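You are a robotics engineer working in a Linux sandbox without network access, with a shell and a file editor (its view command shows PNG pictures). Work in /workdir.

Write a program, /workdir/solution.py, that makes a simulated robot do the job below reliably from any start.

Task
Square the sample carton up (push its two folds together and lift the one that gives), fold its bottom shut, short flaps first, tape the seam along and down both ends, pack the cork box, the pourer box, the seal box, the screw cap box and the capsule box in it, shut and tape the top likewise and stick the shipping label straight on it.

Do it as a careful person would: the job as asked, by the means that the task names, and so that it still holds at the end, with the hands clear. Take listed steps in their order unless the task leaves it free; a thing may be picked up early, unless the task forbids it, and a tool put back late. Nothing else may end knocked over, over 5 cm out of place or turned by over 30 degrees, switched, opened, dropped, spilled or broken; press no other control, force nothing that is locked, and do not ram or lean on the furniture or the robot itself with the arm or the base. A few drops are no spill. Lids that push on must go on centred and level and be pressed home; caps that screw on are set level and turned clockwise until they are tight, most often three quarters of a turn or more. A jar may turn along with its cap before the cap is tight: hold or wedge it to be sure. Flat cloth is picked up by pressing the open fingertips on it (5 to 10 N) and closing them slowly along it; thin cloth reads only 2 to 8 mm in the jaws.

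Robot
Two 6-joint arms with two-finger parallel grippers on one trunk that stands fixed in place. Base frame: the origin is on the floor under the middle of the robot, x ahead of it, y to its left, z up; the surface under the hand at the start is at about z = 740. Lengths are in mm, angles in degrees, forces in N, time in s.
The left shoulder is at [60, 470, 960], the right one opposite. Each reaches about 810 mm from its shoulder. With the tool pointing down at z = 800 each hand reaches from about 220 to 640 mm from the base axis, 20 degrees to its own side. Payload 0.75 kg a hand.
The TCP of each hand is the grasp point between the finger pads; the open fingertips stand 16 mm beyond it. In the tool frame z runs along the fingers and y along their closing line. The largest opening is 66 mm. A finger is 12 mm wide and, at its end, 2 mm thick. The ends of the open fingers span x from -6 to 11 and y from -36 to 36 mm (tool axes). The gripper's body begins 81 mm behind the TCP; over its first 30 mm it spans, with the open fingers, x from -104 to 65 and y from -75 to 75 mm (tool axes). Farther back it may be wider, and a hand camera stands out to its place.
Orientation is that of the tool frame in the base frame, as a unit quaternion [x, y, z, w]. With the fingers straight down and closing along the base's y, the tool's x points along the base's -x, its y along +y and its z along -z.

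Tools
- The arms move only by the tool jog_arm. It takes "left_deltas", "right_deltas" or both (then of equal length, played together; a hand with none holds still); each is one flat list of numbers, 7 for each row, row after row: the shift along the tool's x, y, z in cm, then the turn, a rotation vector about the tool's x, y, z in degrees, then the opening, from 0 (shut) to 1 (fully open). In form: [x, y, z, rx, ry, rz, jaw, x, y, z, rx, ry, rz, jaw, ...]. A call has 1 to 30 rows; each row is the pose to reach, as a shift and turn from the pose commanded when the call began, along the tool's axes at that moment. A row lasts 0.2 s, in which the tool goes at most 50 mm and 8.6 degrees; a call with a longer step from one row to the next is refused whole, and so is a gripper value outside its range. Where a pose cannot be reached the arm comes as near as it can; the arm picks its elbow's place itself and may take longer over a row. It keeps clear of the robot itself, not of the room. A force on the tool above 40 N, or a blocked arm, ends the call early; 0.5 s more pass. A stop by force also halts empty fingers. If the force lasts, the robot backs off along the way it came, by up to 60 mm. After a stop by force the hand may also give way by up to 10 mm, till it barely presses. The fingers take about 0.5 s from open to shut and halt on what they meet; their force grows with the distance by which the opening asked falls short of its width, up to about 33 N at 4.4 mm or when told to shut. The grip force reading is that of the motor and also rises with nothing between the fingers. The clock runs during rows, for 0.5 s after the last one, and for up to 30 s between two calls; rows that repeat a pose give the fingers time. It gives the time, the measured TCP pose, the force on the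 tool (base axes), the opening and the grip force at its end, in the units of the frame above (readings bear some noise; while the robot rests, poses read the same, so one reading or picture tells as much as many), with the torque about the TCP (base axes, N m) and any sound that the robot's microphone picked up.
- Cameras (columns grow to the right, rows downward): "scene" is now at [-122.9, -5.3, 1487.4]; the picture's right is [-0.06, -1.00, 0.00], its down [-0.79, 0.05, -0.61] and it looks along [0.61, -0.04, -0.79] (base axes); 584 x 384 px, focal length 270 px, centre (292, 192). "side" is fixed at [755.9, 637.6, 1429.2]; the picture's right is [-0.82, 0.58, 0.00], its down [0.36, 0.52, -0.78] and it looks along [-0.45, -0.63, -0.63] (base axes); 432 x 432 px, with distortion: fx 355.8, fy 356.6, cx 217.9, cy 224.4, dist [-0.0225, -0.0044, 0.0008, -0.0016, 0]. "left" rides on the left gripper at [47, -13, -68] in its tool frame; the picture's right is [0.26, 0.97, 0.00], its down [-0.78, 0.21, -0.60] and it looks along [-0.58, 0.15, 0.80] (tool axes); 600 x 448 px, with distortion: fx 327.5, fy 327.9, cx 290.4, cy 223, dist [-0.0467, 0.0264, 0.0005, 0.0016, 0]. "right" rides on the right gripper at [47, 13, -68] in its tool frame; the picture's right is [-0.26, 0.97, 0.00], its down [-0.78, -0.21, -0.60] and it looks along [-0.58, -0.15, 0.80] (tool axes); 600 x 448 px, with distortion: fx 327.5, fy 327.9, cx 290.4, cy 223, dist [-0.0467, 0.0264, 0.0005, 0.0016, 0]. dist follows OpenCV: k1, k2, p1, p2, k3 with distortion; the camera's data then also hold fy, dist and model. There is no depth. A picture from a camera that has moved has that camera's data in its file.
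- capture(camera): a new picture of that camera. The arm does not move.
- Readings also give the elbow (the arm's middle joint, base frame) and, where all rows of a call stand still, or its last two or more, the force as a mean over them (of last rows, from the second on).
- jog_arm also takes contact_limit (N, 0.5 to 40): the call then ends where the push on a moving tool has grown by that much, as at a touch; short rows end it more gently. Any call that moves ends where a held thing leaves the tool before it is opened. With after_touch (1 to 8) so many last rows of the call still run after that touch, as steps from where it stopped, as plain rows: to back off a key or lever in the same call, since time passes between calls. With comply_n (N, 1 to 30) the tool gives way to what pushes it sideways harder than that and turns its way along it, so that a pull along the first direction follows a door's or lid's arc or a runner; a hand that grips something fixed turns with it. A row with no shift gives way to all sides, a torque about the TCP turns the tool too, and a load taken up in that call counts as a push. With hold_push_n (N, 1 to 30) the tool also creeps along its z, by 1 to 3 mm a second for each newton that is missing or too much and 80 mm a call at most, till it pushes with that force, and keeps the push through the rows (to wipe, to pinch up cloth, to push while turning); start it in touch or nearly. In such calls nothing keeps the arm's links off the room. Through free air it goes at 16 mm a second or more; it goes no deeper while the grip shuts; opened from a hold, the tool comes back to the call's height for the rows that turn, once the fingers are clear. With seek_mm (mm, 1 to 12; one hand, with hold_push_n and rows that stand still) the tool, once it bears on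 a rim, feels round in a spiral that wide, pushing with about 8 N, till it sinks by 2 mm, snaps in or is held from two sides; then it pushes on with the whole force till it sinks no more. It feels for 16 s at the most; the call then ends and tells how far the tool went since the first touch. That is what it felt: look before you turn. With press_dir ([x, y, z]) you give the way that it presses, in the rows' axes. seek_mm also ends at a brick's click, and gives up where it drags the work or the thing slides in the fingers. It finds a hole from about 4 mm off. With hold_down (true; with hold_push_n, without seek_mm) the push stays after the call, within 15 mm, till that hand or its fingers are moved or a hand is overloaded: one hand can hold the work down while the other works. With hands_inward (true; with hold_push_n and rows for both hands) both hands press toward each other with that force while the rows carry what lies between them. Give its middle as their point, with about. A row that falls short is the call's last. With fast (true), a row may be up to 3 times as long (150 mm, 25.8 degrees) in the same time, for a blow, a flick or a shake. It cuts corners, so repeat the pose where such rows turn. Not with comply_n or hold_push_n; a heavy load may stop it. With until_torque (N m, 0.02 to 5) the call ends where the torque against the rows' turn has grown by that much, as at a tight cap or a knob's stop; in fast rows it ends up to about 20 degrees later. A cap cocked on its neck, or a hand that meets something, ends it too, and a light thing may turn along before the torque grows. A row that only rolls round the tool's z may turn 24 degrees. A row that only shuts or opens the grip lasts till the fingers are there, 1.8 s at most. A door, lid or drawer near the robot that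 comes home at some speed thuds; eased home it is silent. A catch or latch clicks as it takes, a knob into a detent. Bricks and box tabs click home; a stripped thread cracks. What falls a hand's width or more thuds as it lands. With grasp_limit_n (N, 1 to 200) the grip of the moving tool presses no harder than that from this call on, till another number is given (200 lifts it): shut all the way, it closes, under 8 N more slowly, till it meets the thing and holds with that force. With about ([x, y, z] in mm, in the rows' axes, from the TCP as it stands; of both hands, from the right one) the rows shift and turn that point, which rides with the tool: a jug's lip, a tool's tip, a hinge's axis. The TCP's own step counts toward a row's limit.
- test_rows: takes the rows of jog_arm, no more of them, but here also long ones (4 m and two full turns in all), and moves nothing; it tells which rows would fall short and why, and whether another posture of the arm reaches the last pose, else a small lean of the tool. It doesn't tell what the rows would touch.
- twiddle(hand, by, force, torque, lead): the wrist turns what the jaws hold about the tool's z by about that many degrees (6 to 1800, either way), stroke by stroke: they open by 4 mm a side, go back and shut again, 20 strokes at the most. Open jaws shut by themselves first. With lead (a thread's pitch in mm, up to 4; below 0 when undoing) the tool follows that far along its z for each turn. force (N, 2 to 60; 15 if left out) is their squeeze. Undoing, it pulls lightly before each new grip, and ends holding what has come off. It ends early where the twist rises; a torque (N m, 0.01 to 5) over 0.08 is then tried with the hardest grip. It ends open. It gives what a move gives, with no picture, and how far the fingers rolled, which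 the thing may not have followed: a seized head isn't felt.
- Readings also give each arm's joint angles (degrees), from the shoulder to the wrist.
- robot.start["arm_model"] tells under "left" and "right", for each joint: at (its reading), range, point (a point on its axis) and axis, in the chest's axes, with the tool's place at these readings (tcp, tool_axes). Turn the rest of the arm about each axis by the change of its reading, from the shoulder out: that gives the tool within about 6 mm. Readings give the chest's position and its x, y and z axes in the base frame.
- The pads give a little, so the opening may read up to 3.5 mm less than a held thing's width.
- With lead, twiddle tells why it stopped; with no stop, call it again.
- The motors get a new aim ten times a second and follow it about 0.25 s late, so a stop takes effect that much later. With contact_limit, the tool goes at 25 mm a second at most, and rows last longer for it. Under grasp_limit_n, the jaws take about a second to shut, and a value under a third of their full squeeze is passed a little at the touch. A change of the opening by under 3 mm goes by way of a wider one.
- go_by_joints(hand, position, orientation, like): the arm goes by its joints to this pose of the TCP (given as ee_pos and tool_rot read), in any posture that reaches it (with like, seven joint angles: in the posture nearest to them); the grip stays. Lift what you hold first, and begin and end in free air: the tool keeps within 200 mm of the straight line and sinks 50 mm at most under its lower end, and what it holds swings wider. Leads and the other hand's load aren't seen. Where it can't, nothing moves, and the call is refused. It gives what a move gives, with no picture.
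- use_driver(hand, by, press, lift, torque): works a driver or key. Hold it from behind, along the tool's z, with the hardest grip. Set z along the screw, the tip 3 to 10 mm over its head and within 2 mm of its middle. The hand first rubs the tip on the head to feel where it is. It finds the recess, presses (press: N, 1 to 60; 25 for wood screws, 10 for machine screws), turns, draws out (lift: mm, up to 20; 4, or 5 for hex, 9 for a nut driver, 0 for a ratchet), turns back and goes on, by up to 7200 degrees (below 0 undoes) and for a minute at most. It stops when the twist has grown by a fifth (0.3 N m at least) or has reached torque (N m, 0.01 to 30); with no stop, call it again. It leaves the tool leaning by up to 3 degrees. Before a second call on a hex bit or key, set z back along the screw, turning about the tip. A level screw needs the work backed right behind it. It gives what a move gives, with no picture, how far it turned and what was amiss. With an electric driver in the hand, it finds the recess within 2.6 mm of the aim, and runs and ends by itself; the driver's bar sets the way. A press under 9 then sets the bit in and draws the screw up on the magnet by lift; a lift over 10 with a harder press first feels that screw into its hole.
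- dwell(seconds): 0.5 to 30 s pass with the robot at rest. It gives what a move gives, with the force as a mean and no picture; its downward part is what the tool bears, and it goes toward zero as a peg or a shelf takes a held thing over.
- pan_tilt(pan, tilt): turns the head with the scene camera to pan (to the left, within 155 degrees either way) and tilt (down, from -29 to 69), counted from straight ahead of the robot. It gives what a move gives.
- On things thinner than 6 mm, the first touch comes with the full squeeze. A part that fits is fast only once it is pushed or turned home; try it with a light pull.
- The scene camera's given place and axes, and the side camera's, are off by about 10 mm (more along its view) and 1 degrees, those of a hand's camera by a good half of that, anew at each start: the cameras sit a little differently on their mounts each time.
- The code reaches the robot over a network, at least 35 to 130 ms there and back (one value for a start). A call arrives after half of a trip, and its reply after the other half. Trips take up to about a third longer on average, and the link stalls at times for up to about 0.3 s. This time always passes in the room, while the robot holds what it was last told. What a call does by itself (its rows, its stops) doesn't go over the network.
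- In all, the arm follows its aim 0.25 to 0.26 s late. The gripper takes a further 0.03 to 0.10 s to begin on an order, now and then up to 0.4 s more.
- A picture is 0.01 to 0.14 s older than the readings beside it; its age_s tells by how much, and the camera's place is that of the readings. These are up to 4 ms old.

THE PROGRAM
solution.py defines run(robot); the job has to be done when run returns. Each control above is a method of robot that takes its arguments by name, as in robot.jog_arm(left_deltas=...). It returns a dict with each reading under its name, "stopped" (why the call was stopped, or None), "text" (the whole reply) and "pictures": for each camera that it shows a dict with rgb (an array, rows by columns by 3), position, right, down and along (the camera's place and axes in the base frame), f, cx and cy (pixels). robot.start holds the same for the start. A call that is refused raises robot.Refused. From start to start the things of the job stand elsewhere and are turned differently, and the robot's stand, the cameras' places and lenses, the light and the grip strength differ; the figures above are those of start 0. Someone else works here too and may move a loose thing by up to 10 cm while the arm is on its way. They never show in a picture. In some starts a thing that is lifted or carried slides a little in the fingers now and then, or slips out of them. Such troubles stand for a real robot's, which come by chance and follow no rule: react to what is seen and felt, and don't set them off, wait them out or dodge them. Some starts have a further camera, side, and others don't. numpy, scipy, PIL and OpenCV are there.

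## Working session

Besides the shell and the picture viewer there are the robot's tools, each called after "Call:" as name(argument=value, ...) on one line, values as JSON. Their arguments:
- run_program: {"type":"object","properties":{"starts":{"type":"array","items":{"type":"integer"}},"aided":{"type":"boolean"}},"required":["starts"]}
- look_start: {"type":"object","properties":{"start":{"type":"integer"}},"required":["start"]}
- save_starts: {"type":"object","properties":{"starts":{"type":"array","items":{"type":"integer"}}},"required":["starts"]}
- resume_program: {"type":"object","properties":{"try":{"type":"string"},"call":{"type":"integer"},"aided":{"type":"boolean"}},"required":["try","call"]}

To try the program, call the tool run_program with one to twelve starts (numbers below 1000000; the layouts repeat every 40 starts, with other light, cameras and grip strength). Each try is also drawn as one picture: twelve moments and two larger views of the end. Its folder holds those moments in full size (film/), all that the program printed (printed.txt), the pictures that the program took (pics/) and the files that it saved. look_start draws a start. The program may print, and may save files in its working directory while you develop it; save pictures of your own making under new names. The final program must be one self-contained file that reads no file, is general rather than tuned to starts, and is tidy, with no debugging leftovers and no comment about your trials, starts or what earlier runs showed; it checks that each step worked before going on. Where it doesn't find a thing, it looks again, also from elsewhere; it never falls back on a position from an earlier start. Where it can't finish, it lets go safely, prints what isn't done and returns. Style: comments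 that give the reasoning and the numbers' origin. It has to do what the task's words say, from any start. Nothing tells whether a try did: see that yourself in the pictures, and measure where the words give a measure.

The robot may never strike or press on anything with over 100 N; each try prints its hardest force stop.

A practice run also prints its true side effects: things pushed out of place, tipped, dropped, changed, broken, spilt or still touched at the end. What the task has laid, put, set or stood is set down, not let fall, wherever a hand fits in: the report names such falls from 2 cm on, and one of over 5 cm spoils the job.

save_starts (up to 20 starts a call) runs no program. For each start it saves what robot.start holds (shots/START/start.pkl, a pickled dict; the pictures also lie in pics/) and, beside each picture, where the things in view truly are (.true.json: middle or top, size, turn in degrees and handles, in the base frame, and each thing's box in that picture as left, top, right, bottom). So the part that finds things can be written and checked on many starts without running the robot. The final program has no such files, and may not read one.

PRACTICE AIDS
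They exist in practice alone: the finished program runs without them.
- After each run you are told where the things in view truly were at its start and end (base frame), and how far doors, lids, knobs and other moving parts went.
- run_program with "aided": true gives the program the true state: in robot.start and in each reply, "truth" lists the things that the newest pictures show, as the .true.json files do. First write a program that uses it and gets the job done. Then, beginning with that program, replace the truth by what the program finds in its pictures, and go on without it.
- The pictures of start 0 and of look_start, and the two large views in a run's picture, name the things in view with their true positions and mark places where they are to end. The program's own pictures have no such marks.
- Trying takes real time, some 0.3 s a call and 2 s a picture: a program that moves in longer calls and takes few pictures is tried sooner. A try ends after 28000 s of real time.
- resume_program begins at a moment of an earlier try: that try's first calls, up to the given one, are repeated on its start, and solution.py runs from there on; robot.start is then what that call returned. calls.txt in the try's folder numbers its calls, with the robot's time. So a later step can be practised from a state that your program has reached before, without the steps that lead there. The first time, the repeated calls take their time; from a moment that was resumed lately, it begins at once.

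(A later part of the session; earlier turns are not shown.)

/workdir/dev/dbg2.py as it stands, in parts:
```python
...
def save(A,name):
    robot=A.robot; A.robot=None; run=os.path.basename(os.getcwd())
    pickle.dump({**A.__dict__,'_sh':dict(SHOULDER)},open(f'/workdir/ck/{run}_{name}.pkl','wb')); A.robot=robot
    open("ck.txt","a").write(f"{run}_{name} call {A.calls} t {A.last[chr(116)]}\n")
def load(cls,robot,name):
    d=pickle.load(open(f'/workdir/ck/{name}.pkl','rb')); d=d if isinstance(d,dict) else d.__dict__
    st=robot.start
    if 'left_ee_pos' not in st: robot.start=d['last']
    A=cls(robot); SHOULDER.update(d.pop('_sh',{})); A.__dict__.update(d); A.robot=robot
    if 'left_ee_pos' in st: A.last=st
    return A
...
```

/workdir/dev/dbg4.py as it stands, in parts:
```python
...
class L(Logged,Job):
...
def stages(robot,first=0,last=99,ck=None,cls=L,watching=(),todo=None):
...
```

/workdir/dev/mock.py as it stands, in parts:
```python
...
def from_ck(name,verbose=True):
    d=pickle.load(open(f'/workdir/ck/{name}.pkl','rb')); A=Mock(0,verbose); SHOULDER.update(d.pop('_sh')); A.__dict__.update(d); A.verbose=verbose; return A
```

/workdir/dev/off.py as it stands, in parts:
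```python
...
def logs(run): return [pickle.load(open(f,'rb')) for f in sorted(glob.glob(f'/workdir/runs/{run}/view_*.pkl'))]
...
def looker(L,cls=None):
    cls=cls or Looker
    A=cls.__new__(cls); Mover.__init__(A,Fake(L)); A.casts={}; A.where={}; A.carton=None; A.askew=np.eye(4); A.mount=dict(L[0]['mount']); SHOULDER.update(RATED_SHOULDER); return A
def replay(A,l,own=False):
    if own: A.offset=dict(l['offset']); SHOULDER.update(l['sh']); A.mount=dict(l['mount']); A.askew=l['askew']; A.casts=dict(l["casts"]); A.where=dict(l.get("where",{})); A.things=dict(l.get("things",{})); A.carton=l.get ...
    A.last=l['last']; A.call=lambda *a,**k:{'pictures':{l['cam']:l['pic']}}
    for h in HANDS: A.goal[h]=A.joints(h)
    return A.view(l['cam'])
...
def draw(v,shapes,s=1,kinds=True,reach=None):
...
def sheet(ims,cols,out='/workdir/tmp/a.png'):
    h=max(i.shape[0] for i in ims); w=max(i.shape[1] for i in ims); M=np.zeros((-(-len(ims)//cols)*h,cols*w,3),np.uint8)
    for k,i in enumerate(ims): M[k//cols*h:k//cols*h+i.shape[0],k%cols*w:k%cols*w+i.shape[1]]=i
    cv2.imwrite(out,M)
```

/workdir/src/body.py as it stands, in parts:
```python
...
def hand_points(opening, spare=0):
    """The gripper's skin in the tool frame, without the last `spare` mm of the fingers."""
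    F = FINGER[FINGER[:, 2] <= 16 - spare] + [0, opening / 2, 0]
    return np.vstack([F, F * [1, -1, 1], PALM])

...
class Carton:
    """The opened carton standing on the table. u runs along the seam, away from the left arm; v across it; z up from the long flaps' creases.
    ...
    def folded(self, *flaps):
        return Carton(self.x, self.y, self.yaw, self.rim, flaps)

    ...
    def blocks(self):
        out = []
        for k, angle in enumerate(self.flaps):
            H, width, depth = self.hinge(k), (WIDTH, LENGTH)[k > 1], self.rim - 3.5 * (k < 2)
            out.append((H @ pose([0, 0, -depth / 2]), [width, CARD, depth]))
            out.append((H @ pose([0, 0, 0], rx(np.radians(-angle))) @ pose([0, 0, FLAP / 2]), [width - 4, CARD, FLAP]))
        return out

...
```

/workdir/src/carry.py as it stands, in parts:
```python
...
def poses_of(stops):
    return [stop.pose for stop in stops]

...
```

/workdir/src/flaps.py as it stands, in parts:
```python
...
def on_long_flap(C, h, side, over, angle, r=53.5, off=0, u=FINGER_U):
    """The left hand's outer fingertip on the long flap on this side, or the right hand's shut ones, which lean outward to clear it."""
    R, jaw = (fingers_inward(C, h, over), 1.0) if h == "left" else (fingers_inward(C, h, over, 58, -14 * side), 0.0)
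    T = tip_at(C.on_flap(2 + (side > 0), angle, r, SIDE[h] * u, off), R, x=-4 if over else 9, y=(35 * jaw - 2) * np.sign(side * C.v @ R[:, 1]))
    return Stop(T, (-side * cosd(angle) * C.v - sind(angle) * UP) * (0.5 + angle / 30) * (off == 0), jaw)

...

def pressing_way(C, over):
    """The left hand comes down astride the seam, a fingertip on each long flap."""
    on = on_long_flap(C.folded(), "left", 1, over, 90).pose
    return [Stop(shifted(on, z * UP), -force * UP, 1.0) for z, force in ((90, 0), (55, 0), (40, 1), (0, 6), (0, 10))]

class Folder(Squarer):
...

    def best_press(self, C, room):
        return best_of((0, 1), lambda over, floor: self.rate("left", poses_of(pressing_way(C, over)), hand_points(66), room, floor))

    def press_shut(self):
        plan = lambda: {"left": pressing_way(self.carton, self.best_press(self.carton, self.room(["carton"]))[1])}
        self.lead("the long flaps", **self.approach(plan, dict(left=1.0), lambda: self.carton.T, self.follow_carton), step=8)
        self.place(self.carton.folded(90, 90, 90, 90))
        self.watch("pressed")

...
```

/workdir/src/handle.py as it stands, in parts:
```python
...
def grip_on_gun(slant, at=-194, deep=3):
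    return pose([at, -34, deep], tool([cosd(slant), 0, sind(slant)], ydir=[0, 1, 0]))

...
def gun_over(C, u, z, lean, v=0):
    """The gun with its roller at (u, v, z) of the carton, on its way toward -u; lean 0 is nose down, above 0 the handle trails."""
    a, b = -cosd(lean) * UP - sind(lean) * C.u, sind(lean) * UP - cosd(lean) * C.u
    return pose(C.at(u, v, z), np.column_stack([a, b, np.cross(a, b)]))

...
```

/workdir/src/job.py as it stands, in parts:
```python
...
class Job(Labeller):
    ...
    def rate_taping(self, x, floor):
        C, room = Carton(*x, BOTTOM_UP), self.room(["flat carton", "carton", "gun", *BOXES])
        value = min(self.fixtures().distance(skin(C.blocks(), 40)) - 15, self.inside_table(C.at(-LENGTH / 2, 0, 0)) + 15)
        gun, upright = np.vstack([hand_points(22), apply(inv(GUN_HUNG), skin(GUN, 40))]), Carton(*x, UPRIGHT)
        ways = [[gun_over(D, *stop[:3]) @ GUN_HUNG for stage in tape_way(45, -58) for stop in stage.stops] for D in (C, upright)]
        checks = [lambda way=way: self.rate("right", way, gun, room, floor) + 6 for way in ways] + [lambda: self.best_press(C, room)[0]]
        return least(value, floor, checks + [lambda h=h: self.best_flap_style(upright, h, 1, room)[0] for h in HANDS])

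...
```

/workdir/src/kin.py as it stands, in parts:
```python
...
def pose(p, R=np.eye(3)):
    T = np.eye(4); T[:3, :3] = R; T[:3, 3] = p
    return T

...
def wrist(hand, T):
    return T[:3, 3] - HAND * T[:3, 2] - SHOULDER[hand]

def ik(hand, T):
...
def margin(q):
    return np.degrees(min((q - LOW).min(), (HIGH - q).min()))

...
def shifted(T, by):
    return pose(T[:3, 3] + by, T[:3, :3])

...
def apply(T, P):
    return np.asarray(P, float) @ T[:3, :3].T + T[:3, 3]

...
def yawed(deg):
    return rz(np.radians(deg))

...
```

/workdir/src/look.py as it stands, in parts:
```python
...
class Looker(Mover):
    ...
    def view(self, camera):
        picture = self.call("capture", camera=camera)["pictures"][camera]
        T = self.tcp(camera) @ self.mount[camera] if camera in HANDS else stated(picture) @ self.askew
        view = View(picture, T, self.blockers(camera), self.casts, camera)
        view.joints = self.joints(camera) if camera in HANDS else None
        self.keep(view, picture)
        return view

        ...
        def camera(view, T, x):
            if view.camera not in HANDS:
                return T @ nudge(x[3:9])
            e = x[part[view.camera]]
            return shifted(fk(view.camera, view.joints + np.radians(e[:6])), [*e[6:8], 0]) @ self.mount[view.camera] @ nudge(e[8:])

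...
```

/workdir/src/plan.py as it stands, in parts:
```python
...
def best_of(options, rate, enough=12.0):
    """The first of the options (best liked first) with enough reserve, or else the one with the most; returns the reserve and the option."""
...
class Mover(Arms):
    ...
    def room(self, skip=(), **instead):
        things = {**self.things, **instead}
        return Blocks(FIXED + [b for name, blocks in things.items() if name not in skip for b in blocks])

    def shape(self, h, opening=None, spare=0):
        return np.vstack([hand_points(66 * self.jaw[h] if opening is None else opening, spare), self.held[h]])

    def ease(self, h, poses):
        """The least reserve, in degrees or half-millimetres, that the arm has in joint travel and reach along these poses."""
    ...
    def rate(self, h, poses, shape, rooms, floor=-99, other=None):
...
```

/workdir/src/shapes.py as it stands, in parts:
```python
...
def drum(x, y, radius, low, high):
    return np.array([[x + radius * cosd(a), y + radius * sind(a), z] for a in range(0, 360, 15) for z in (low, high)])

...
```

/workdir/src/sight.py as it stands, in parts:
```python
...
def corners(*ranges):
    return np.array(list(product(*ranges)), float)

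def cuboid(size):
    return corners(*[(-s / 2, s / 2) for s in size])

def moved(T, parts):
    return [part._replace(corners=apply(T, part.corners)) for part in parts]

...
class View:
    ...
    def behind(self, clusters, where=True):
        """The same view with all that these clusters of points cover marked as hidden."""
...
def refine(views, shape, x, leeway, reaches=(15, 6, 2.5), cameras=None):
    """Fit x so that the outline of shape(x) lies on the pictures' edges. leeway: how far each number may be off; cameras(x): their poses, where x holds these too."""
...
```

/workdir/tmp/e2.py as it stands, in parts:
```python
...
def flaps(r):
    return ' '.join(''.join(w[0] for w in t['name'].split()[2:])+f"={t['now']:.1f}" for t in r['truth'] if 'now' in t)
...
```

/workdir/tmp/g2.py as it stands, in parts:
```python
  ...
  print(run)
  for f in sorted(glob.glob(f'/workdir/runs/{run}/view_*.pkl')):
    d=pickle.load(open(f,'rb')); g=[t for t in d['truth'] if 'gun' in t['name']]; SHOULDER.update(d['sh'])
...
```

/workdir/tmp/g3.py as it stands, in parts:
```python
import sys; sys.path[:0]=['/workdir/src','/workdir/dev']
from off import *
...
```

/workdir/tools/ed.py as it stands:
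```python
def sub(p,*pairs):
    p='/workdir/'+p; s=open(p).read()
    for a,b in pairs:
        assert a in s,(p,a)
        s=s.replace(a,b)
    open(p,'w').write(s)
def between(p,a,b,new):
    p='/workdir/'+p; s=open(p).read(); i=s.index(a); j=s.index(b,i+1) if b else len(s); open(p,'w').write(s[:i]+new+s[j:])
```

View /workdir/tmp/a.png

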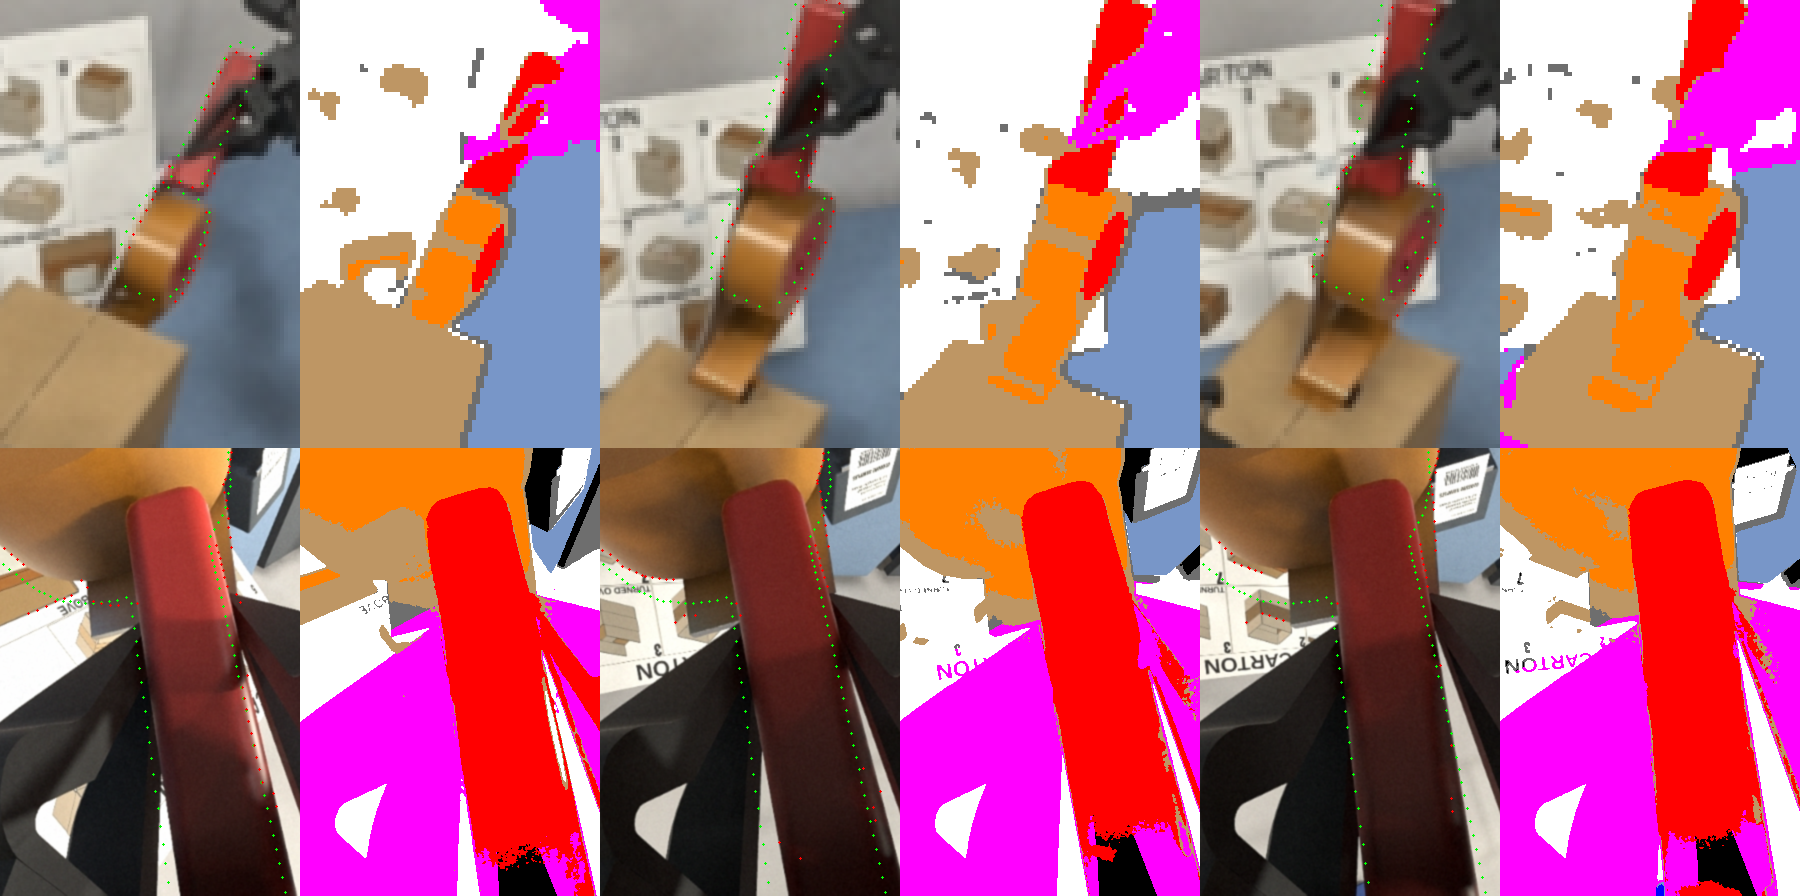

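```bash
cd /workdir; cat > tools/views.py <<'E'
"""views.py RUN cols width (cam[:a:b] | numbers...) -> tmp/a.png"""
import sys; sys.path[:0]=['/workdir/src','/workdir/dev']
import pickle,glob,cv2,numpy as np
run,cols,w=sys.argv[1],int(sys.argv[2]),int(sys.argv[3]); ims=[]
fs=sorted(glob.glob(f'/workdir/runs/{run}/view_*.pkl'))
def add(i,d):
    im=d['pic']['rgb'][...,::-1]
    if d['cam']=='scene': im=im[70:330,130:478]
    im=cv2.resize(im,(w,w*3//4),interpolation=cv2.INTER_AREA if w<im.shape[1] else cv2.INTER_CUBIC).copy(); cv2.putText(im,f"{i} {d['cam']} c{d['n']}",(5,16),0,0.5,(0,200,0),2); ims.append(im)
for a in sys.argv[4:]:
    if a[0].isalpha():
        cam,lo,hi=(a.split(':')+['0','9999'][a.count(':'):])
        for i,f in enumerate(fs):
            if int(lo)<=i<=int(hi):
                d=pickle.load(open(f,'rb'))
                if d['cam']==cam or cam=='all': add(i,d)
    else: add(int(a)%len(fs),pickle.load(open(fs[int(a)],'rb')))
ims+=[ims[0]*0]*(-len(ims)%cols)
cv2.imwrite('/workdir/tmp/a.png',np.vstack([np.hstack(ims[i:i+cols]) for i in range(0,len(ims),cols)]))
E
python tools/views.py 076_start10 4 400 left:10:42
```

```text
(no output)
```

View /workdir/tmp/a.png

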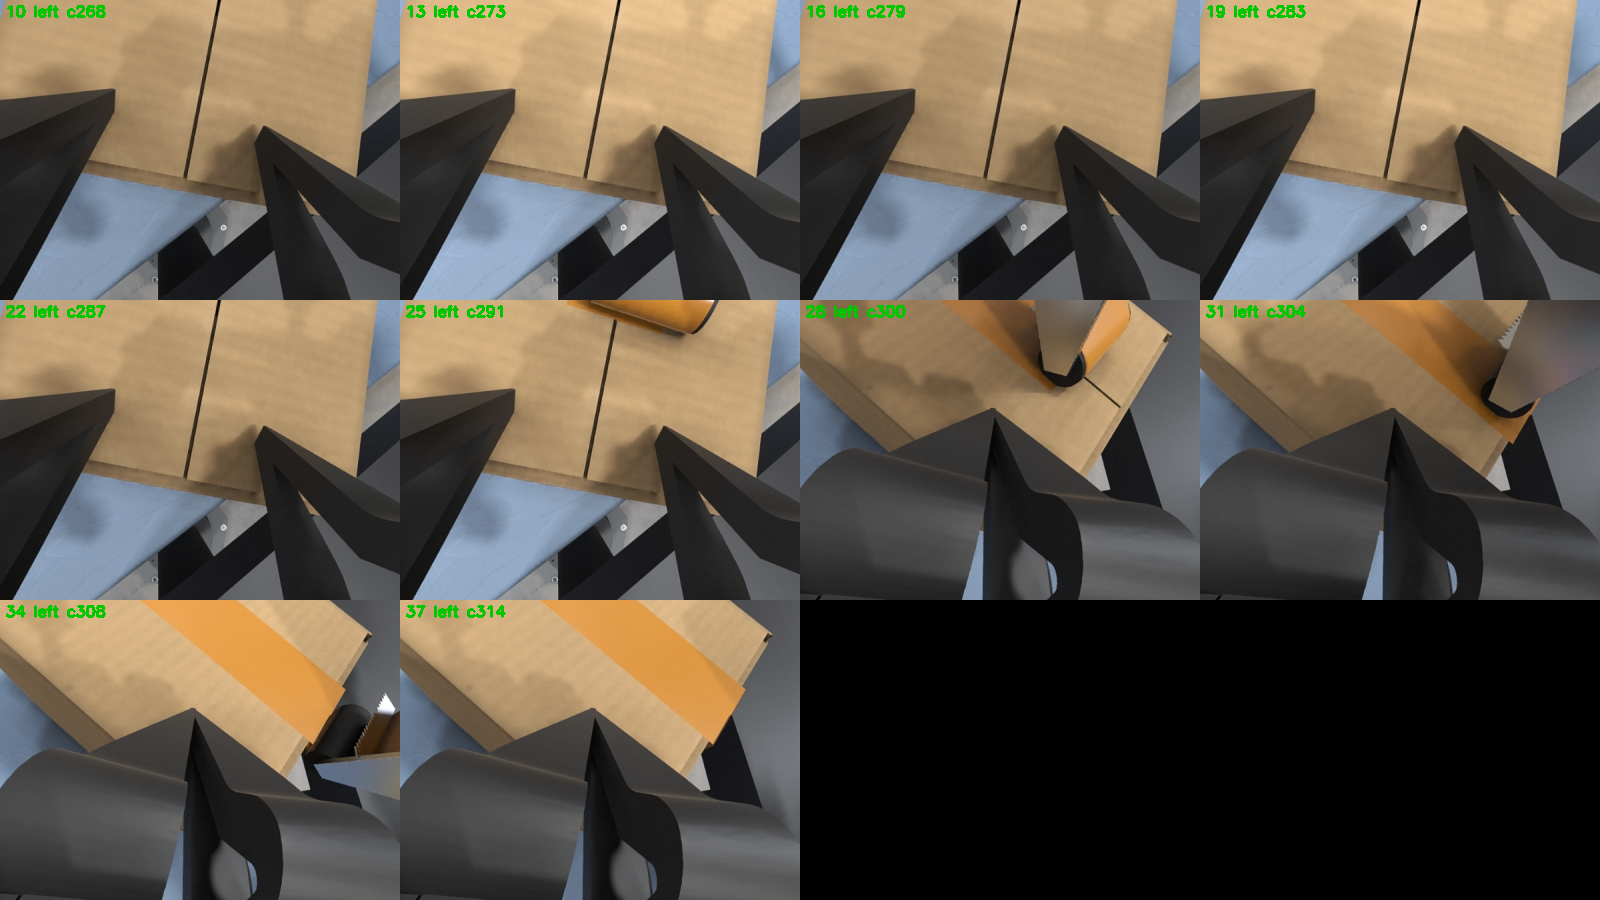

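```bash
cd /workdir; export OMP_NUM_THREADS=1 OPENBLAS_NUM_THREADS=1; cat src/kin.py | sed -n 1,119p; cat dev/mock.py | head -40; python - <<'E'
import sys; sys.path[:0]=['/workdir/src','/workdir/dev']
from job import *
np.set_printoptions(precision=0,suppress=True)
for rim in (BOTTOM_UP,UPRIGHT):
  for x in ((370,-190,-47),(355,-170,-42),(400,-150,-52)):
    C=Carton(*x,rim)
    for over in (0,1):
        P=poses_of(pressing_way(C,over)); q=ik('left',P[-1]); print(rim,x,over,np.degrees(q),round(margin(q)),round(np.linalg.norm(wrist('left',P[-1]))),(P[-1]@[47,-13,-68,1])[2]-C.T[2,3])
E
```

```text
import numpy as np
from scipy.spatial.transform import Rotation as Rot

UP = np.array([0.0, 0.0, 1.0])
RATED_SHOULDER = {"left": np.array([60.0, 470.0, 960.0]), "right": np.array([60.0, -470.0, 960.0])}
SHOULDER = dict(RATED_SHOULDER)
UPPER, FORE, HAND = 305.85, 300.0, 199.7
BEND = np.radians(11.23)
LOW = np.radians([-175, -104, 2, -175, 4, -175])
HIGH = np.radians([175, 70, 178, 175, 126, 175])
MIRROR = {"left": np.array([-1, 1, 1, -1, 1, -1]), "right": np.ones(6)}

def unit(v):
    v = np.asarray(v, float)
    return v / np.linalg.norm(v)

def turn(axis, deg):
    return Rot.from_rotvec(unit(axis) * np.radians(deg)).as_matrix()

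def rx(a):
    c, s = np.cos(a), np.sin(a); return np.array([[1, 0, 0], [0, c, -s], [0, s, c]])
def ry(a):
    c, s = np.cos(a), np.sin(a); return np.array([[c, 0, s], [0, 1, 0], [-s, 0, c]])
def rz(a):
    c, s = np.cos(a), np.sin(a); return np.array([[c, -s, 0], [s, c, 0], [0, 0, 1]])

def pose(p, R=np.eye(3)):
    T = np.eye(4); T[:3, :3] = R; T[:3, 3] = p
    return T

def tool(zdir, ydir=None, xdir=None):
    z = unit(zdir)
    if ydir is None: ydir = np.cross(z, xdir)
    y = unit(np.asarray(ydir, float) - z * (np.asarray(ydir, float) @ z))
    return np.column_stack([np.cross(y, z), y, z])

LINK_TO_TOOL = np.array([[0, 0, 1.0], [0, 1.0, 0], [-1.0, 0, 0]])

def fk(hand, q, full=False):
    R1 = rz(q[0]); R2 = R1 @ ry(q[1])
    s = SHOULDER[hand]
    e = s + R2 @ np.array([np.sin(BEND), 0, np.cos(BEND)]) * UPPER
    R3 = R2 @ ry(q[2] - np.pi / 2)
    w = e + R3[:, 0] * FORE
    R4 = R3 @ rx(q[3]); R5 = R4 @ ry(q[4]); R6 = R5 @ rx(q[5])
    T = pose(w + R6[:, 0] * HAND, R6 @ LINK_TO_TOOL)
    if not full: return T
    return T, np.array([s, s, e, w, w, w]), np.array([UP, R1[:, 1], R2[:, 1], R3[:, 0], R4[:, 1], R5[:, 0]])

def jac(hand, q):
    T, P, A = fk(hand, q, True)
    return np.vstack([np.cross(A, T[:3, 3] - P).T, A.T])

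def wrist(hand, T):
    return T[:3, 3] - HAND * T[:3, 2] - SHOULDER[hand]

def ik(hand, T):
    w = wrist(hand, T)
    q0 = np.arctan2(w[1], w[0]); r = np.hypot(w[0], w[1]); d = np.hypot(r, w[2])
    if not 100 < d < UPPER + FORE - 2: return None
    a = np.arccos((UPPER**2 + d * d - FORE**2) / (2 * UPPER * d))
    b = np.arccos((UPPER**2 + FORE**2 - d * d) / (2 * UPPER * FORE))
    q1 = np.arctan2(r, w[2]) - a - BEND
    q2 = np.pi - b + BEND
    M = (rz(q0) @ ry(q1 + q2 - np.pi / 2)).T @ T[:3, :3] @ LINK_TO_TOOL.T
    return np.array([q0, q1, q2, np.arctan2(M[1, 0], -M[2, 0]), np.arccos(np.clip(M[0, 0], -1, 1)), np.arctan2(M[0, 1], M[0, 2])])

def margin(q):
    return np.degrees(min((q - LOW).min(), (HIGH - q).min()))

def q_of(hand, angles):
    return np.radians(np.delete(np.asarray(angles, float), 2)) * MIRROR[hand]

def angles_of(hand, q):
    return np.insert(np.degrees(q * MIRROR[hand]), 2, 0.0).tolist()

def gap(A, B):
    return np.linalg.norm(A[:3, 3] - B[:3, 3]), np.degrees(Rot.from_matrix(A[:3, :3].T @ B[:3, :3]).magnitude())

def blend(A, B, f):
    v = Rot.from_matrix(A[:3, :3].T @ B[:3, :3]).as_rotvec()
    return pose(A[:3, 3] + f * (B[:3, 3] - A[:3, 3]), A[:3, :3] @ Rot.from_rotvec(f * v).as_matrix())

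def shifted(T, by):
    return pose(T[:3, 3] + by, T[:3, :3])

def backed(T, by):
    return shifted(T, -by * T[:3, 2])

def swung(T, point, axis, deg):
    return pose(point, turn(axis, deg)) @ pose(-np.asarray(point)) @ T

def apply(T, P):
    return np.asarray(P, float) @ T[:3, :3].T + T[:3, 3]

def inv(T):
    return pose(-T[:3, 3] @ T[:3, :3], T[:3, :3].T)

def sind(a):
    return np.sin(np.radians(a))

def cosd(a):
    return np.cos(np.radians(a))

def wrap(a, period=360):
    return (a + period / 2) % period - period / 2

def heading(v):
    return np.degrees(np.arctan2(v[1], v[0]))

def yawed(deg):
    return rz(np.radians(deg))

def aimed(azimuth, pitch, roll=0):
    """Tool axes for fingers that point along this azimuth and so far below level; at roll 0 the jaws close level and the hand camera hangs below."""
    return yawed(azimuth) @ ry(np.radians(pitch)) @ rx(np.radians(roll)) @ LINK_TO_TOOL

def tip_at(point, R, x=2.5, y=0):
    return pose(np.asarray(point) - R @ [x, y, 16], R)
"""dry run of the planning over the layouts: no physics, no pictures"""
import sys; sys.path[:0]=['/workdir/src','/workdir/dev']
from job import *
import pickle, time, traceback
np.set_printoptions(precision=1,suppress=True,linewidth=220,legacy='1.25')
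LAY=pickle.load(open('/workdir/dev/layouts.pkl','rb'))
class Mock(Job):
    def __init__(s,n,verbose=False):
        class R: start={f'{h}_{k}':v for h in HANDS for k,v in (('joint angles',angles_of(h,PARKED[h])),('ee_pos',fk(h,PARKED[h])[:3,3]),('opening',66))}
        Mover.__init__(s,R()); s.where,s.carton,s.notes,s.verbose={},None,[],verbose
        s.mount={h:pose([47,13*SIDE[h],-68],Rot.from_matrix(np.array([[-.26*SIDE[h],.97,0],[-.78,-.21*SIDE[h],-.6],[-.58,-.15*SIDE[h],.8]]).T).as_matrix()) for h in HANDS}
        for k,x in LAY[n].items():
            if k=='rims': s.rims=x
            else: s.put('flat carton' if k=='flat' else k,x)
        s.gun_home=s.where['gun']; s.shear=0; s.flaps_seen=np.full(4,90.)
    def read_joints(s,h): return s.goal[h] if hasattr(s,'goal') else PARKED[h]
    def call(s,name,**k): s.calls+=1; return dict(stopped=None,text='')
    def report(s,r): pass
    def view(s,c): s.calls+=1
    def note(s,what,best=None,top=None):
        s.notes.append((what,best,top))
        if s.verbose: print('  ',what,best,top and round(top,1))
    def spot(s,name,views,sure=0): return 0
    def spot_carton(s,views): return 0
    def fit_carton(s,views,blocks,x,leeway): return Fit(np.array(x[0],float),1,0)
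    def holds(s,h,name): return True
    def tips(s,style):
        t=Job.tips(s,style)
        return {'left':np.array([0,0,743.8]),'right':np.array([0,0,742])} if t['right'][2]<745 else t
def dry(n,steps,verbose=False):
    t0=time.time(); A=Mock(n,verbose); err=''
    try: steps(A)
    except Stuck as e: err='STUCK '+str(e)
    return A,err,time.time()-t0
def from_ck(name,verbose=True):
    d=pickle.load(open(f'/workdir/ck/{name}.pkl','rb')); A=Mock(0,verbose); SHOULDER.update(d.pop('_sh')); A.__dict__.update(d); A.verbose=verbose; return A
187.0 (370, -190, -47) 0 [-73.  36.  68.  26.  41. -40.] 34 532 40.06536163707358
187.0 (370, -190, -47) 1 [-73.  35.  70.  26.  40. 139.] 35 528 98.45461521722882
187.0 (355, -170, -42) 0 [-76.  33.  73.  32.  43. -52.] 37 520 40.06536163707358
187.0 (355, -170, -42) 1 [-76.  32.  75.  33.  42. 127.] 38 516 98.45461521722882
187.0 (400, -150, -52) 0 [-66.  29.  80.  17.  32. -25.] 28 500 40.06536163707358
187.0 (400, -150, -52) 1 [-66.  28.  81.  18.  31. 154.] 21 496 98.45461521722882
102.6 (370, -190, -47) 0 [-73.  42.  74.  34.  31. -50.] 27 517 40.06536163707358
102.6 (370, -190, -47) 1 [-73.  42.  75.  35.  30. 128.] 26 513 98.45461521722882
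102.6 (355, -170, -42) 0 [-76.  39.  79.  42.  33. -63.] 29 504 40.06536163707358
102.6 (355, -170, -42) 1 [-76.  39.  80.  43.  33. 115.] 29 500 98.45461521722882
102.6 (400, -150, -52) 0 [-66.  36.  85.  26.  21. -35.] 17 484 40.06536163707358
102.6 (400, -150, -52) 1 [-66.  36.  87.  28.  20. 143.] 16 480 98.45461521722882
```

```bash
cd /workdir; export OMP_NUM_THREADS=1 OPENBLAS_NUM_THREADS=1; sed -n 58,82p src/plan.py; python - <<'E'
import sys; sys.path[:0]=['/workdir/src','/workdir/dev']
from mock import *
A=from_ck('072_start10_s6'); C=A.carton; room=A.room(['carton'])
print(C.x,C.y,C.yaw,C.flaps)
for over in (0,1):
    P=poses_of(pressing_way(C,over)); print(over,A.ease('left',P),A.rate('left',P,hand_points(66),room),[np.degrees(ik('left',T)).round() for T in P[::3]])
print(np.degrees(from_ck('072_start10_s7').goal['left']))
E
```

```text
    def rate(self, h, poses, shape, rooms, floor=-99, other=None):
        worst = self.ease(h, poses)
        for i, T in enumerate(poses):
            if worst < max(floor, -40):
                break
            q = ik(h, T)
            worst = min(worst, self.clearance(h, q, shape, rooms[i] if isinstance(rooms, list) else rooms) - 3)
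            if other is not None:
                worst = min(worst, self.apart(h, q, shape, other) - 8)
        return worst

    def choose(self, what, options, rate, enough=12.0):
        top, option = best_of(options, rate, enough)
        self.note(what, option, top)
        if top < -2:
            raise Stuck(f"there is no way to {what}")
        return option

    def note(self, what, best, top):
        print("  plan", what, best if np.size(np.array(best, object)) < 9 else "", round(top, 1))

    def route(self, h, goal, opening=None, skip=()):
        shape, room, start = self.shape(h, opening), self.room(skip), self.goal[h]
        free = lambda q: min(self.clearance(h, q, shape, room), self.apart(h, q, shape) - 5)
372.99531985211365 -195.82795797195388 -46.56615243812554 (87, 87, 48, 48)
0 5.198872440428886 5.198872440428886 [array([-73.,  36.,  50.,  20.,  58., -32.]), array([-73.,  38.,  64.,  25.,  43., -40.])]
1 8.134158027132116 8.134158027132116 [array([-73.,  35.,  52.,  21.,  56., 148.]), array([-73.,  37.,  66.,  26.,  42., 140.])]
[-73.   37.2  66.1  26.   41.8 139.4]
```

```bash
cd /workdir; python - <<'E'
import sys; sys.path.insert(0,'tools')
from ed import *
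sub('src/flaps.py',('''def pressing_way(C, over):
    """The left hand comes down astride the seam, a fingertip on each long flap."""
    on = on_long_flap(C.folded(), "left", 1, over, 90).pose
    return [Stop(shifted(on, z * UP), -force * UP, 1.0) for z, force in ((90, 0), (55, 0), (40, 1), (0, 6), (0, 10))]''',
'''def pressing_way(C):
    """The left hand comes down astride the seam, a fingertip on each long flap. Its camera hangs below and so looks along the seam."""
    on = on_long_flap(C.folded(), "left", 1, 0, 90).pose
    return [Stop(shifted(on, z * UP - back * C.u), -force * UP, 1.0) for back, z, force in ((25, 75, 0), (0, 58, 0), (0, 40, 1), (0, 0, 6), (0, 0, 10))]'''),
('''    def best_press(self, C, room):
        return best_of((0, 1), lambda over, floor: self.rate("left", poses_of(pressing_way(C, over)), hand_points(66), room, floor))

''',''),
('''pressing_way(self.carton, self.best_press(self.carton, self.room(["carton"]))[1])}''','''pressing_way(self.carton)}'''))
sub('src/job.py',('''[lambda: self.best_press(C, room)[0]]''','''[lambda: self.rate("left", poses_of(pressing_way(C)), hand_points(66), room, floor)]'''))
E
cat > solution.py <<'E'
import sys; sys.path.insert(0,'/workdir/dev')
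from dbg4 import *
class E(L):
    def sight_gun(s):
        s.view('left'); L.sight_gun(s)
    def tape(s):
        s.go("right", gun_over(s.carton, 125, 40, 20) @ s.gun, pace=0.8); s.sight_gun(); save(s,'hover')
        L.tape(s)
def run(robot):
    stages(robot,7,8,ck='072_start10_s6',cls=E,watching=())
E
```

```text
(no output)
```

Call:
resume_program(try="072_start10", call=242, aided=true)

```text
start 10: the program ran to its end; ended at 495 s after 85 calls; force stops 0; side effects: none; picture: runs/077_start10/film.png
truly, at the start (base frame, mm): sample carton middle [414.0, -164.0, 742.0], turned -87.0 degrees; cork box middle [443.0, 165.0, 759.0], turned -163.0 degrees; sample carton inside top [369.0, -167.0, 828.0], turned -87.0 degrees; pourer box middle [429.0, 56.0, 760.0], turned -40.0 degrees; seal box middle [549.0, 268.0, 757.0], turned 93.0 degrees; screw cap box middle [306.0, 205.0, 758.0], turned 39.0 degrees; capsule box middle [380.0, 312.0, 760.0], turned 1.0 degrees; shipping label middle [603.0, 74.0, 815.0], turned -54.0 degrees; label feeder middle [624.0, 89.0, 777.0], turned -54.0 degrees; sample carton left bottom flap middle [322.0, -134.0, 749.0], turned to 0.0 degrees (shut 90.0, open 0.0); sample carton front bottom flap middle [320.0, -170.0, 742.0], turned to 0.0 degrees (shut 90.0, open 0.0); sample carton left wall middle [412.0, -129.0, 749.0], turned to 2.0 degrees (shut 90.0, open 0.0); sample carton left top flap middle [502.0, -124.0, 749.0], turned to 0.0 degrees (shut 90.0, open 0.0); sample carton back bottom flap middle [330.0, -339.0, 752.0], turned to 0.0 degrees (shut 90.0, open 0.0); sample carton front top flap middle [508.0, -159.0, 742.0], turned to 0.0 degrees (shut 90.0, open 0.0); sample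 carton back wall middle [423.0, -334.0, 752.0], turned to 178.0 degrees (shut 90.0, open 0.0)
truly, at the end (base frame, mm): sample carton middle [312.0, -255.0, 876.0], turned -46.0 degrees; cork box middle [443.0, 165.0, 759.0], turned -163.0 degrees; sample carton inside top [374.0, -194.0, 921.0], turned -46.0 degrees; pourer box middle [457.0, 380.0, 760.0], turned 120.0 degrees; seal box middle [549.0, 268.0, 757.0], turned 93.0 degrees; screw cap box middle [306.0, 205.0, 758.0], turned 39.0 degrees; capsule box middle [380.0, 312.0, 760.0], turned 1.0 degrees; shipping label middle [603.0, 74.0, 815.0], turned -54.0 degrees; red tape gun middle [502.0, -592.0, 769.0], turned 4.0 degrees; sample carton left bottom flap middle [320.0, -138.0, 923.0], turned to 90.0 degrees (shut 90.0, open 0.0); sample carton back bottom flap middle [406.0, -164.0, 927.0], turned to 90.3 degrees (shut 90.0, open 0.0); sample carton front bottom flap middle [343.0, -225.0, 927.0], turned to 90.2 degrees (shut 90.0, open 0.0); sample carton back wall middle [437.0, -135.0, 876.0], turned to 90.2 degrees (shut 90.0, open 0.0); sample carton left wall middle [290.0, -107.0, 876.0], turned to 89.8 degrees (shut 90.0, open 0.0); sample carton right bottom flap middle [429.0, -251.0, 923.0], turned to 90.0 degrees (shut 90.0, open 0.0); sample carton left top flap middle [290.0, -107.0, 787.0], turned to 0.0 degrees (shut 90.0, open 0.0)
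truly, parts that move: sample carton left bottom flap turns from 90 (shut) to 0 (open) degrees: 0 at the start, 0 to 115.3 on the way, 90 at the end; sample carton front bottom flap turns from 90 (shut) to 0 (open) degrees: 0 at the start, -0.4 to 90.3 on the way, 90.2 at the end; sample carton left wall turns from 90 (shut) to 0 (open) degrees: 2 at the start, 2 to 90.6 on the way, 89.8 at the end; sample carton left top flap turns from 90 (shut) to 0 (open) degrees: 0 at the start, 0 to 0 on the way, 0 at the end; sample carton back bottom flap turns from 90 (shut) to 0 (open) degrees: 0 at the start, -0.2 to 90.3 on the way, 90.3 at the end; sample carton front top flap turns from 90 (shut) to 0 (open) degrees: 0 at the start, -0.2 to 1.4 on the way, 1.4 at the end; sample carton back wall turns from 90 (shut) to 0 (open) degrees: 178 at the start, 89.4 to 178 on the way, 90.2 at the end; sample carton right wall turns from 90 (shut) to 0 (open) degrees: 84.7 at the start, 84.7 to 90.6 on the way, 89.9 at the end
```

```bash
cd /workdir; export OMP_NUM_THREADS=1 OPENBLAS_NUM_THREADS=1; grep "REPLY" runs/077_start10/log.txt | cut -c1-100 | tr '\n' ' '; python tmp/g2.py 077_start10 | cut -c1-100; python tools/views.py 077_start10 4 400 left:10:44
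```

```text
273 REPLY None ['heard: rip'] 274 REPLY None ['heard: rip'] 275 REPLY None ['heard: rip'] 279 REPLY None ['heard: rip'] 283 REPLY None ['heard: rip'] 287 REPLY None ['heard: rip'] 294 REPLY None ['heard: rip'] 298 REPLY None ['heard: rip, rip'] 306 REPLY None ['heard: rip'] 308 REPLY None ['heard: snap'] 077_start10
table [-93.4 -16.5   0. ] {'name': 'red tape gun', 'centre': [497.0, -590.0, 769.0], 'size': [307.0,
007 257 roller [ 504.9 -106.6  -80.2] model [ 502.1 -108.8  -88.6] lean -73.0 model -70.0 axis [ -6.
010 261 roller [ 505.6 -107.9  -80.3] model [ 500.7 -109.   -88.8] lean -73.0 model -70.0 axis [ -6.
013 266 roller [123.1  -7.1  38.6] model [126.8   0.6  38.7] lean 20.0 model 20.0 axis [-0.2 57.  -1
016 271 roller [146.7  -6.  -50.1] model [150.9   3.1 -51.9] lean 46.0 model 45.0 axis [-1.2 57.  -0
019 277 roller [85.9 -2.4 18.3] model [83.6  5.1 22.5] lean 12.0 model 13.0 axis [-0.1 57.  -0.9] ti
022 281 roller [66.2 -9.2 14.6] model [71.9 -2.  15.1] lean 7.0 model 5.0 axis [ 1.2 57.  -0.7] tilt
025 285 roller [ 22.9 -10.3  13.6] model [27.4 -2.3 15. ] lean 7.0 model 5.0 axis [ 1.1 57.  -1.5] t
028 289 roller [-32.6  -7.5  14.1] model [-26.3   0.   15.1] lean 7.0 model 5.0 axis [ 0.9 57.  -1.1
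031 296 roller [-82.   -2.3  13.6] model [-74.5   5.9  14.4] lean -2.0 model -5.0 axis [ 1.6 57.  -0
034 300 roller [-108.4   -5.5   12.3] model [-115.     2.3   12.4] lean -18.0 model -17.0 axis [-0.7
037 304 roller [-148.9  -13.3  -25.3] model [-150.6   -4.2  -24.6] lean -55.0 model -55.0 axis [ 2.1
040 310 roller [-247.3    1.7  -34.7] model [-228.5    7.9  -27.8] lean -21.0 model -28.0 axis [ 0.7
table [-93.4 -16.5   0. ] {'name': 'red tape gun', 'centre': [502.0, -592.0, 769.0], 'size': [307.0,
table [-93.4 -16.5   0. ] {'name': 'red tape gun', 'centre': [502.0, -592.0, 769.0], 'size': [307.0,
```

View /workdir/tmp/a.png

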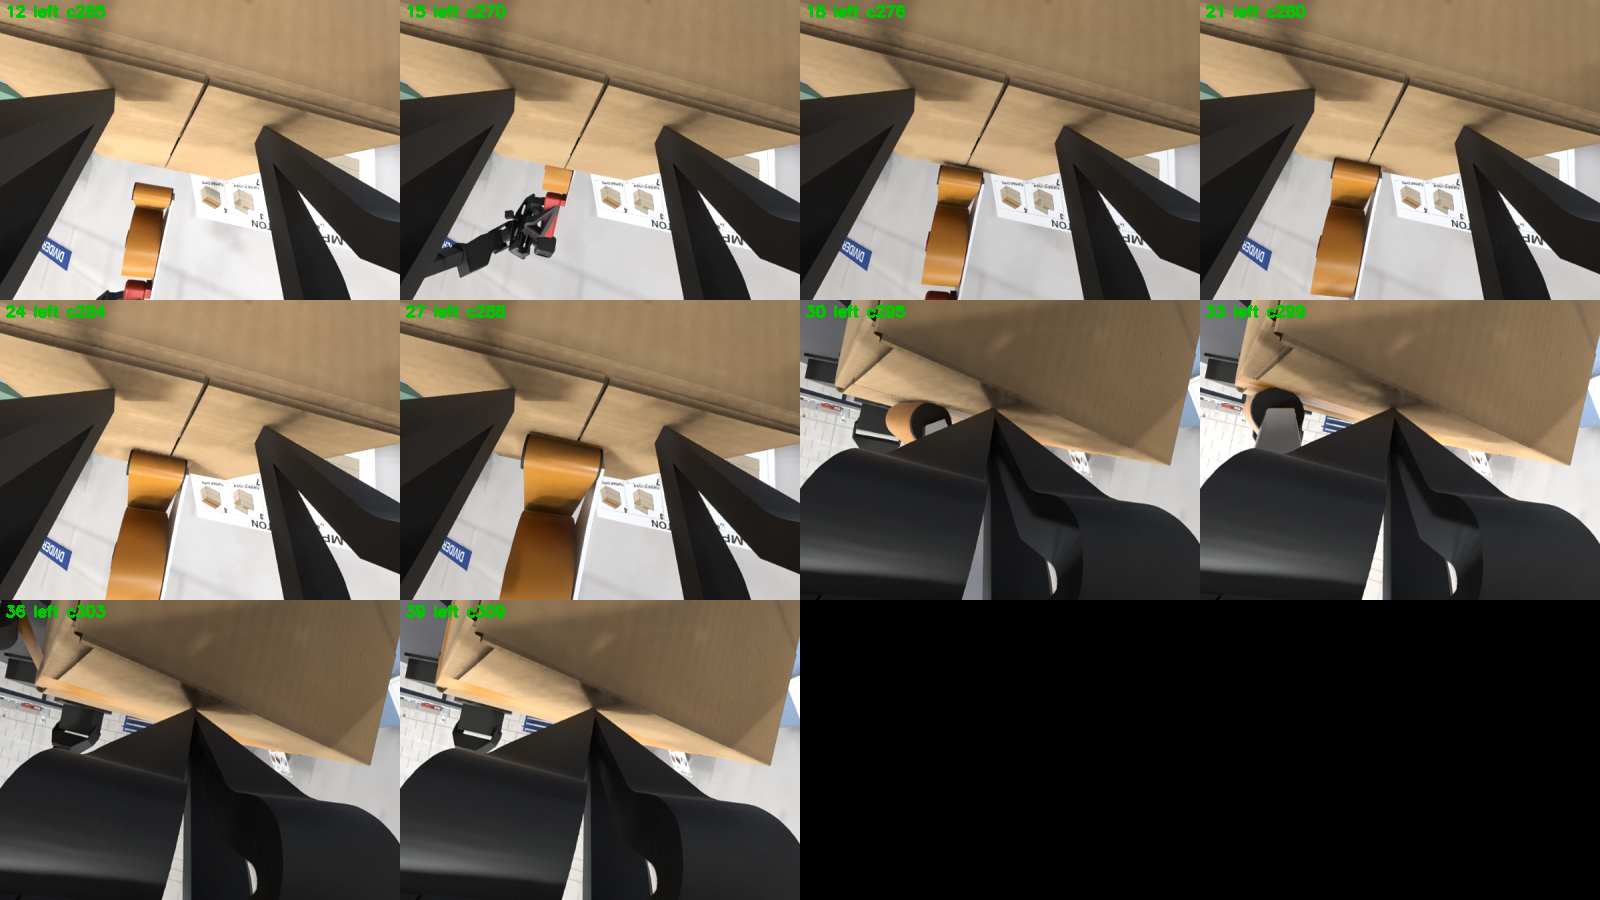

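```bash
cd /workdir; export OMP_NUM_THREADS=1 OPENBLAS_NUM_THREADS=1
cat > tmp/g4.py <<'E'
import sys; sys.path[:0]=['/workdir/src','/workdir/dev']
from off import *
from job import *
def wheel(x,y,r,w): return drum(x,y,r,-w,w)
PARTS=[Part(CARDBOARD+("red","yellow"),wheel(-103,-61,53.5,24.5)),Part(CARDBOARD,np.vstack([wheel(0,0,12.5,24),corners((-62,-60),(-30,-28),(-24,24))]))]
run=sys.argv[1]; L=logs(run); A=looker(L,Job); ims=[]; x=HUNG
for i in map(int,sys.argv[2:]):
    v=replay(A,L[i],True); T=A.tcp('right'); C=A.carton
    v=v.behind([apply(B,cuboid(np.add(s,3))) for B,s in C.blocks()])
    shape=lambda x:moved(T@inv(grip_on_gun(*x[:3]))@pose([-194,-34,0],yawed(x[3]))@pose([194,34,0]),PARTS)
    t0=time.time(); f=refine([v],shape,[*x,0],np.array([4,5,3,2.0]),(25,10,4,2)); x=f.x[:3]
    print(i,f.x,round(f.support,2),f.spread,'roller',apply(inv(C.T),(T@inv(grip_on_gun(*x)))[:3,3]),round(time.time()-t0,2))
    im=draw(v,[shape(f.x)],1,True,3); ims+=[im[150:,100:400],im[150:,700:1000]]
sheet(ims,6)
E
python tmp/g4.py 077_start10 12 15 18 21 24 27
```

```text
12 [  38.16 -196.16    8.4     0.69] 0.51 [0.55 2.31 1.28 1.34] roller [125.97 -10.38  36.91] 0.15
15 [  38.32 -194.41    8.69    0.58] 0.69 [1.54 3.32 2.51 1.81] roller [150.85  -8.98 -51.92] 0.08
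18 [  37.22 -194.34   10.01    1.18] 0.63 [0.4  0.91 0.86 1.17] roller [83.5  -4.4  22.53] 0.07
21 [  37.07 -194.18    9.91    2.52] 0.72 [0.38 0.76 0.79 1.14] roller [ 71.68 -10.73  14.87] 0.06
24 [  36.69 -196.11   10.3     2.8 ] 0.65 [0.42 3.85 0.86 1.06] roller [ 27.16 -10.01  12.84] 0.07
27 [  36.17 -199.25   11.5     2.8 ] 0.65 [0.54 3.3  1.23 0.87] roller [-27.01  -7.1    9.55] 0.07
```

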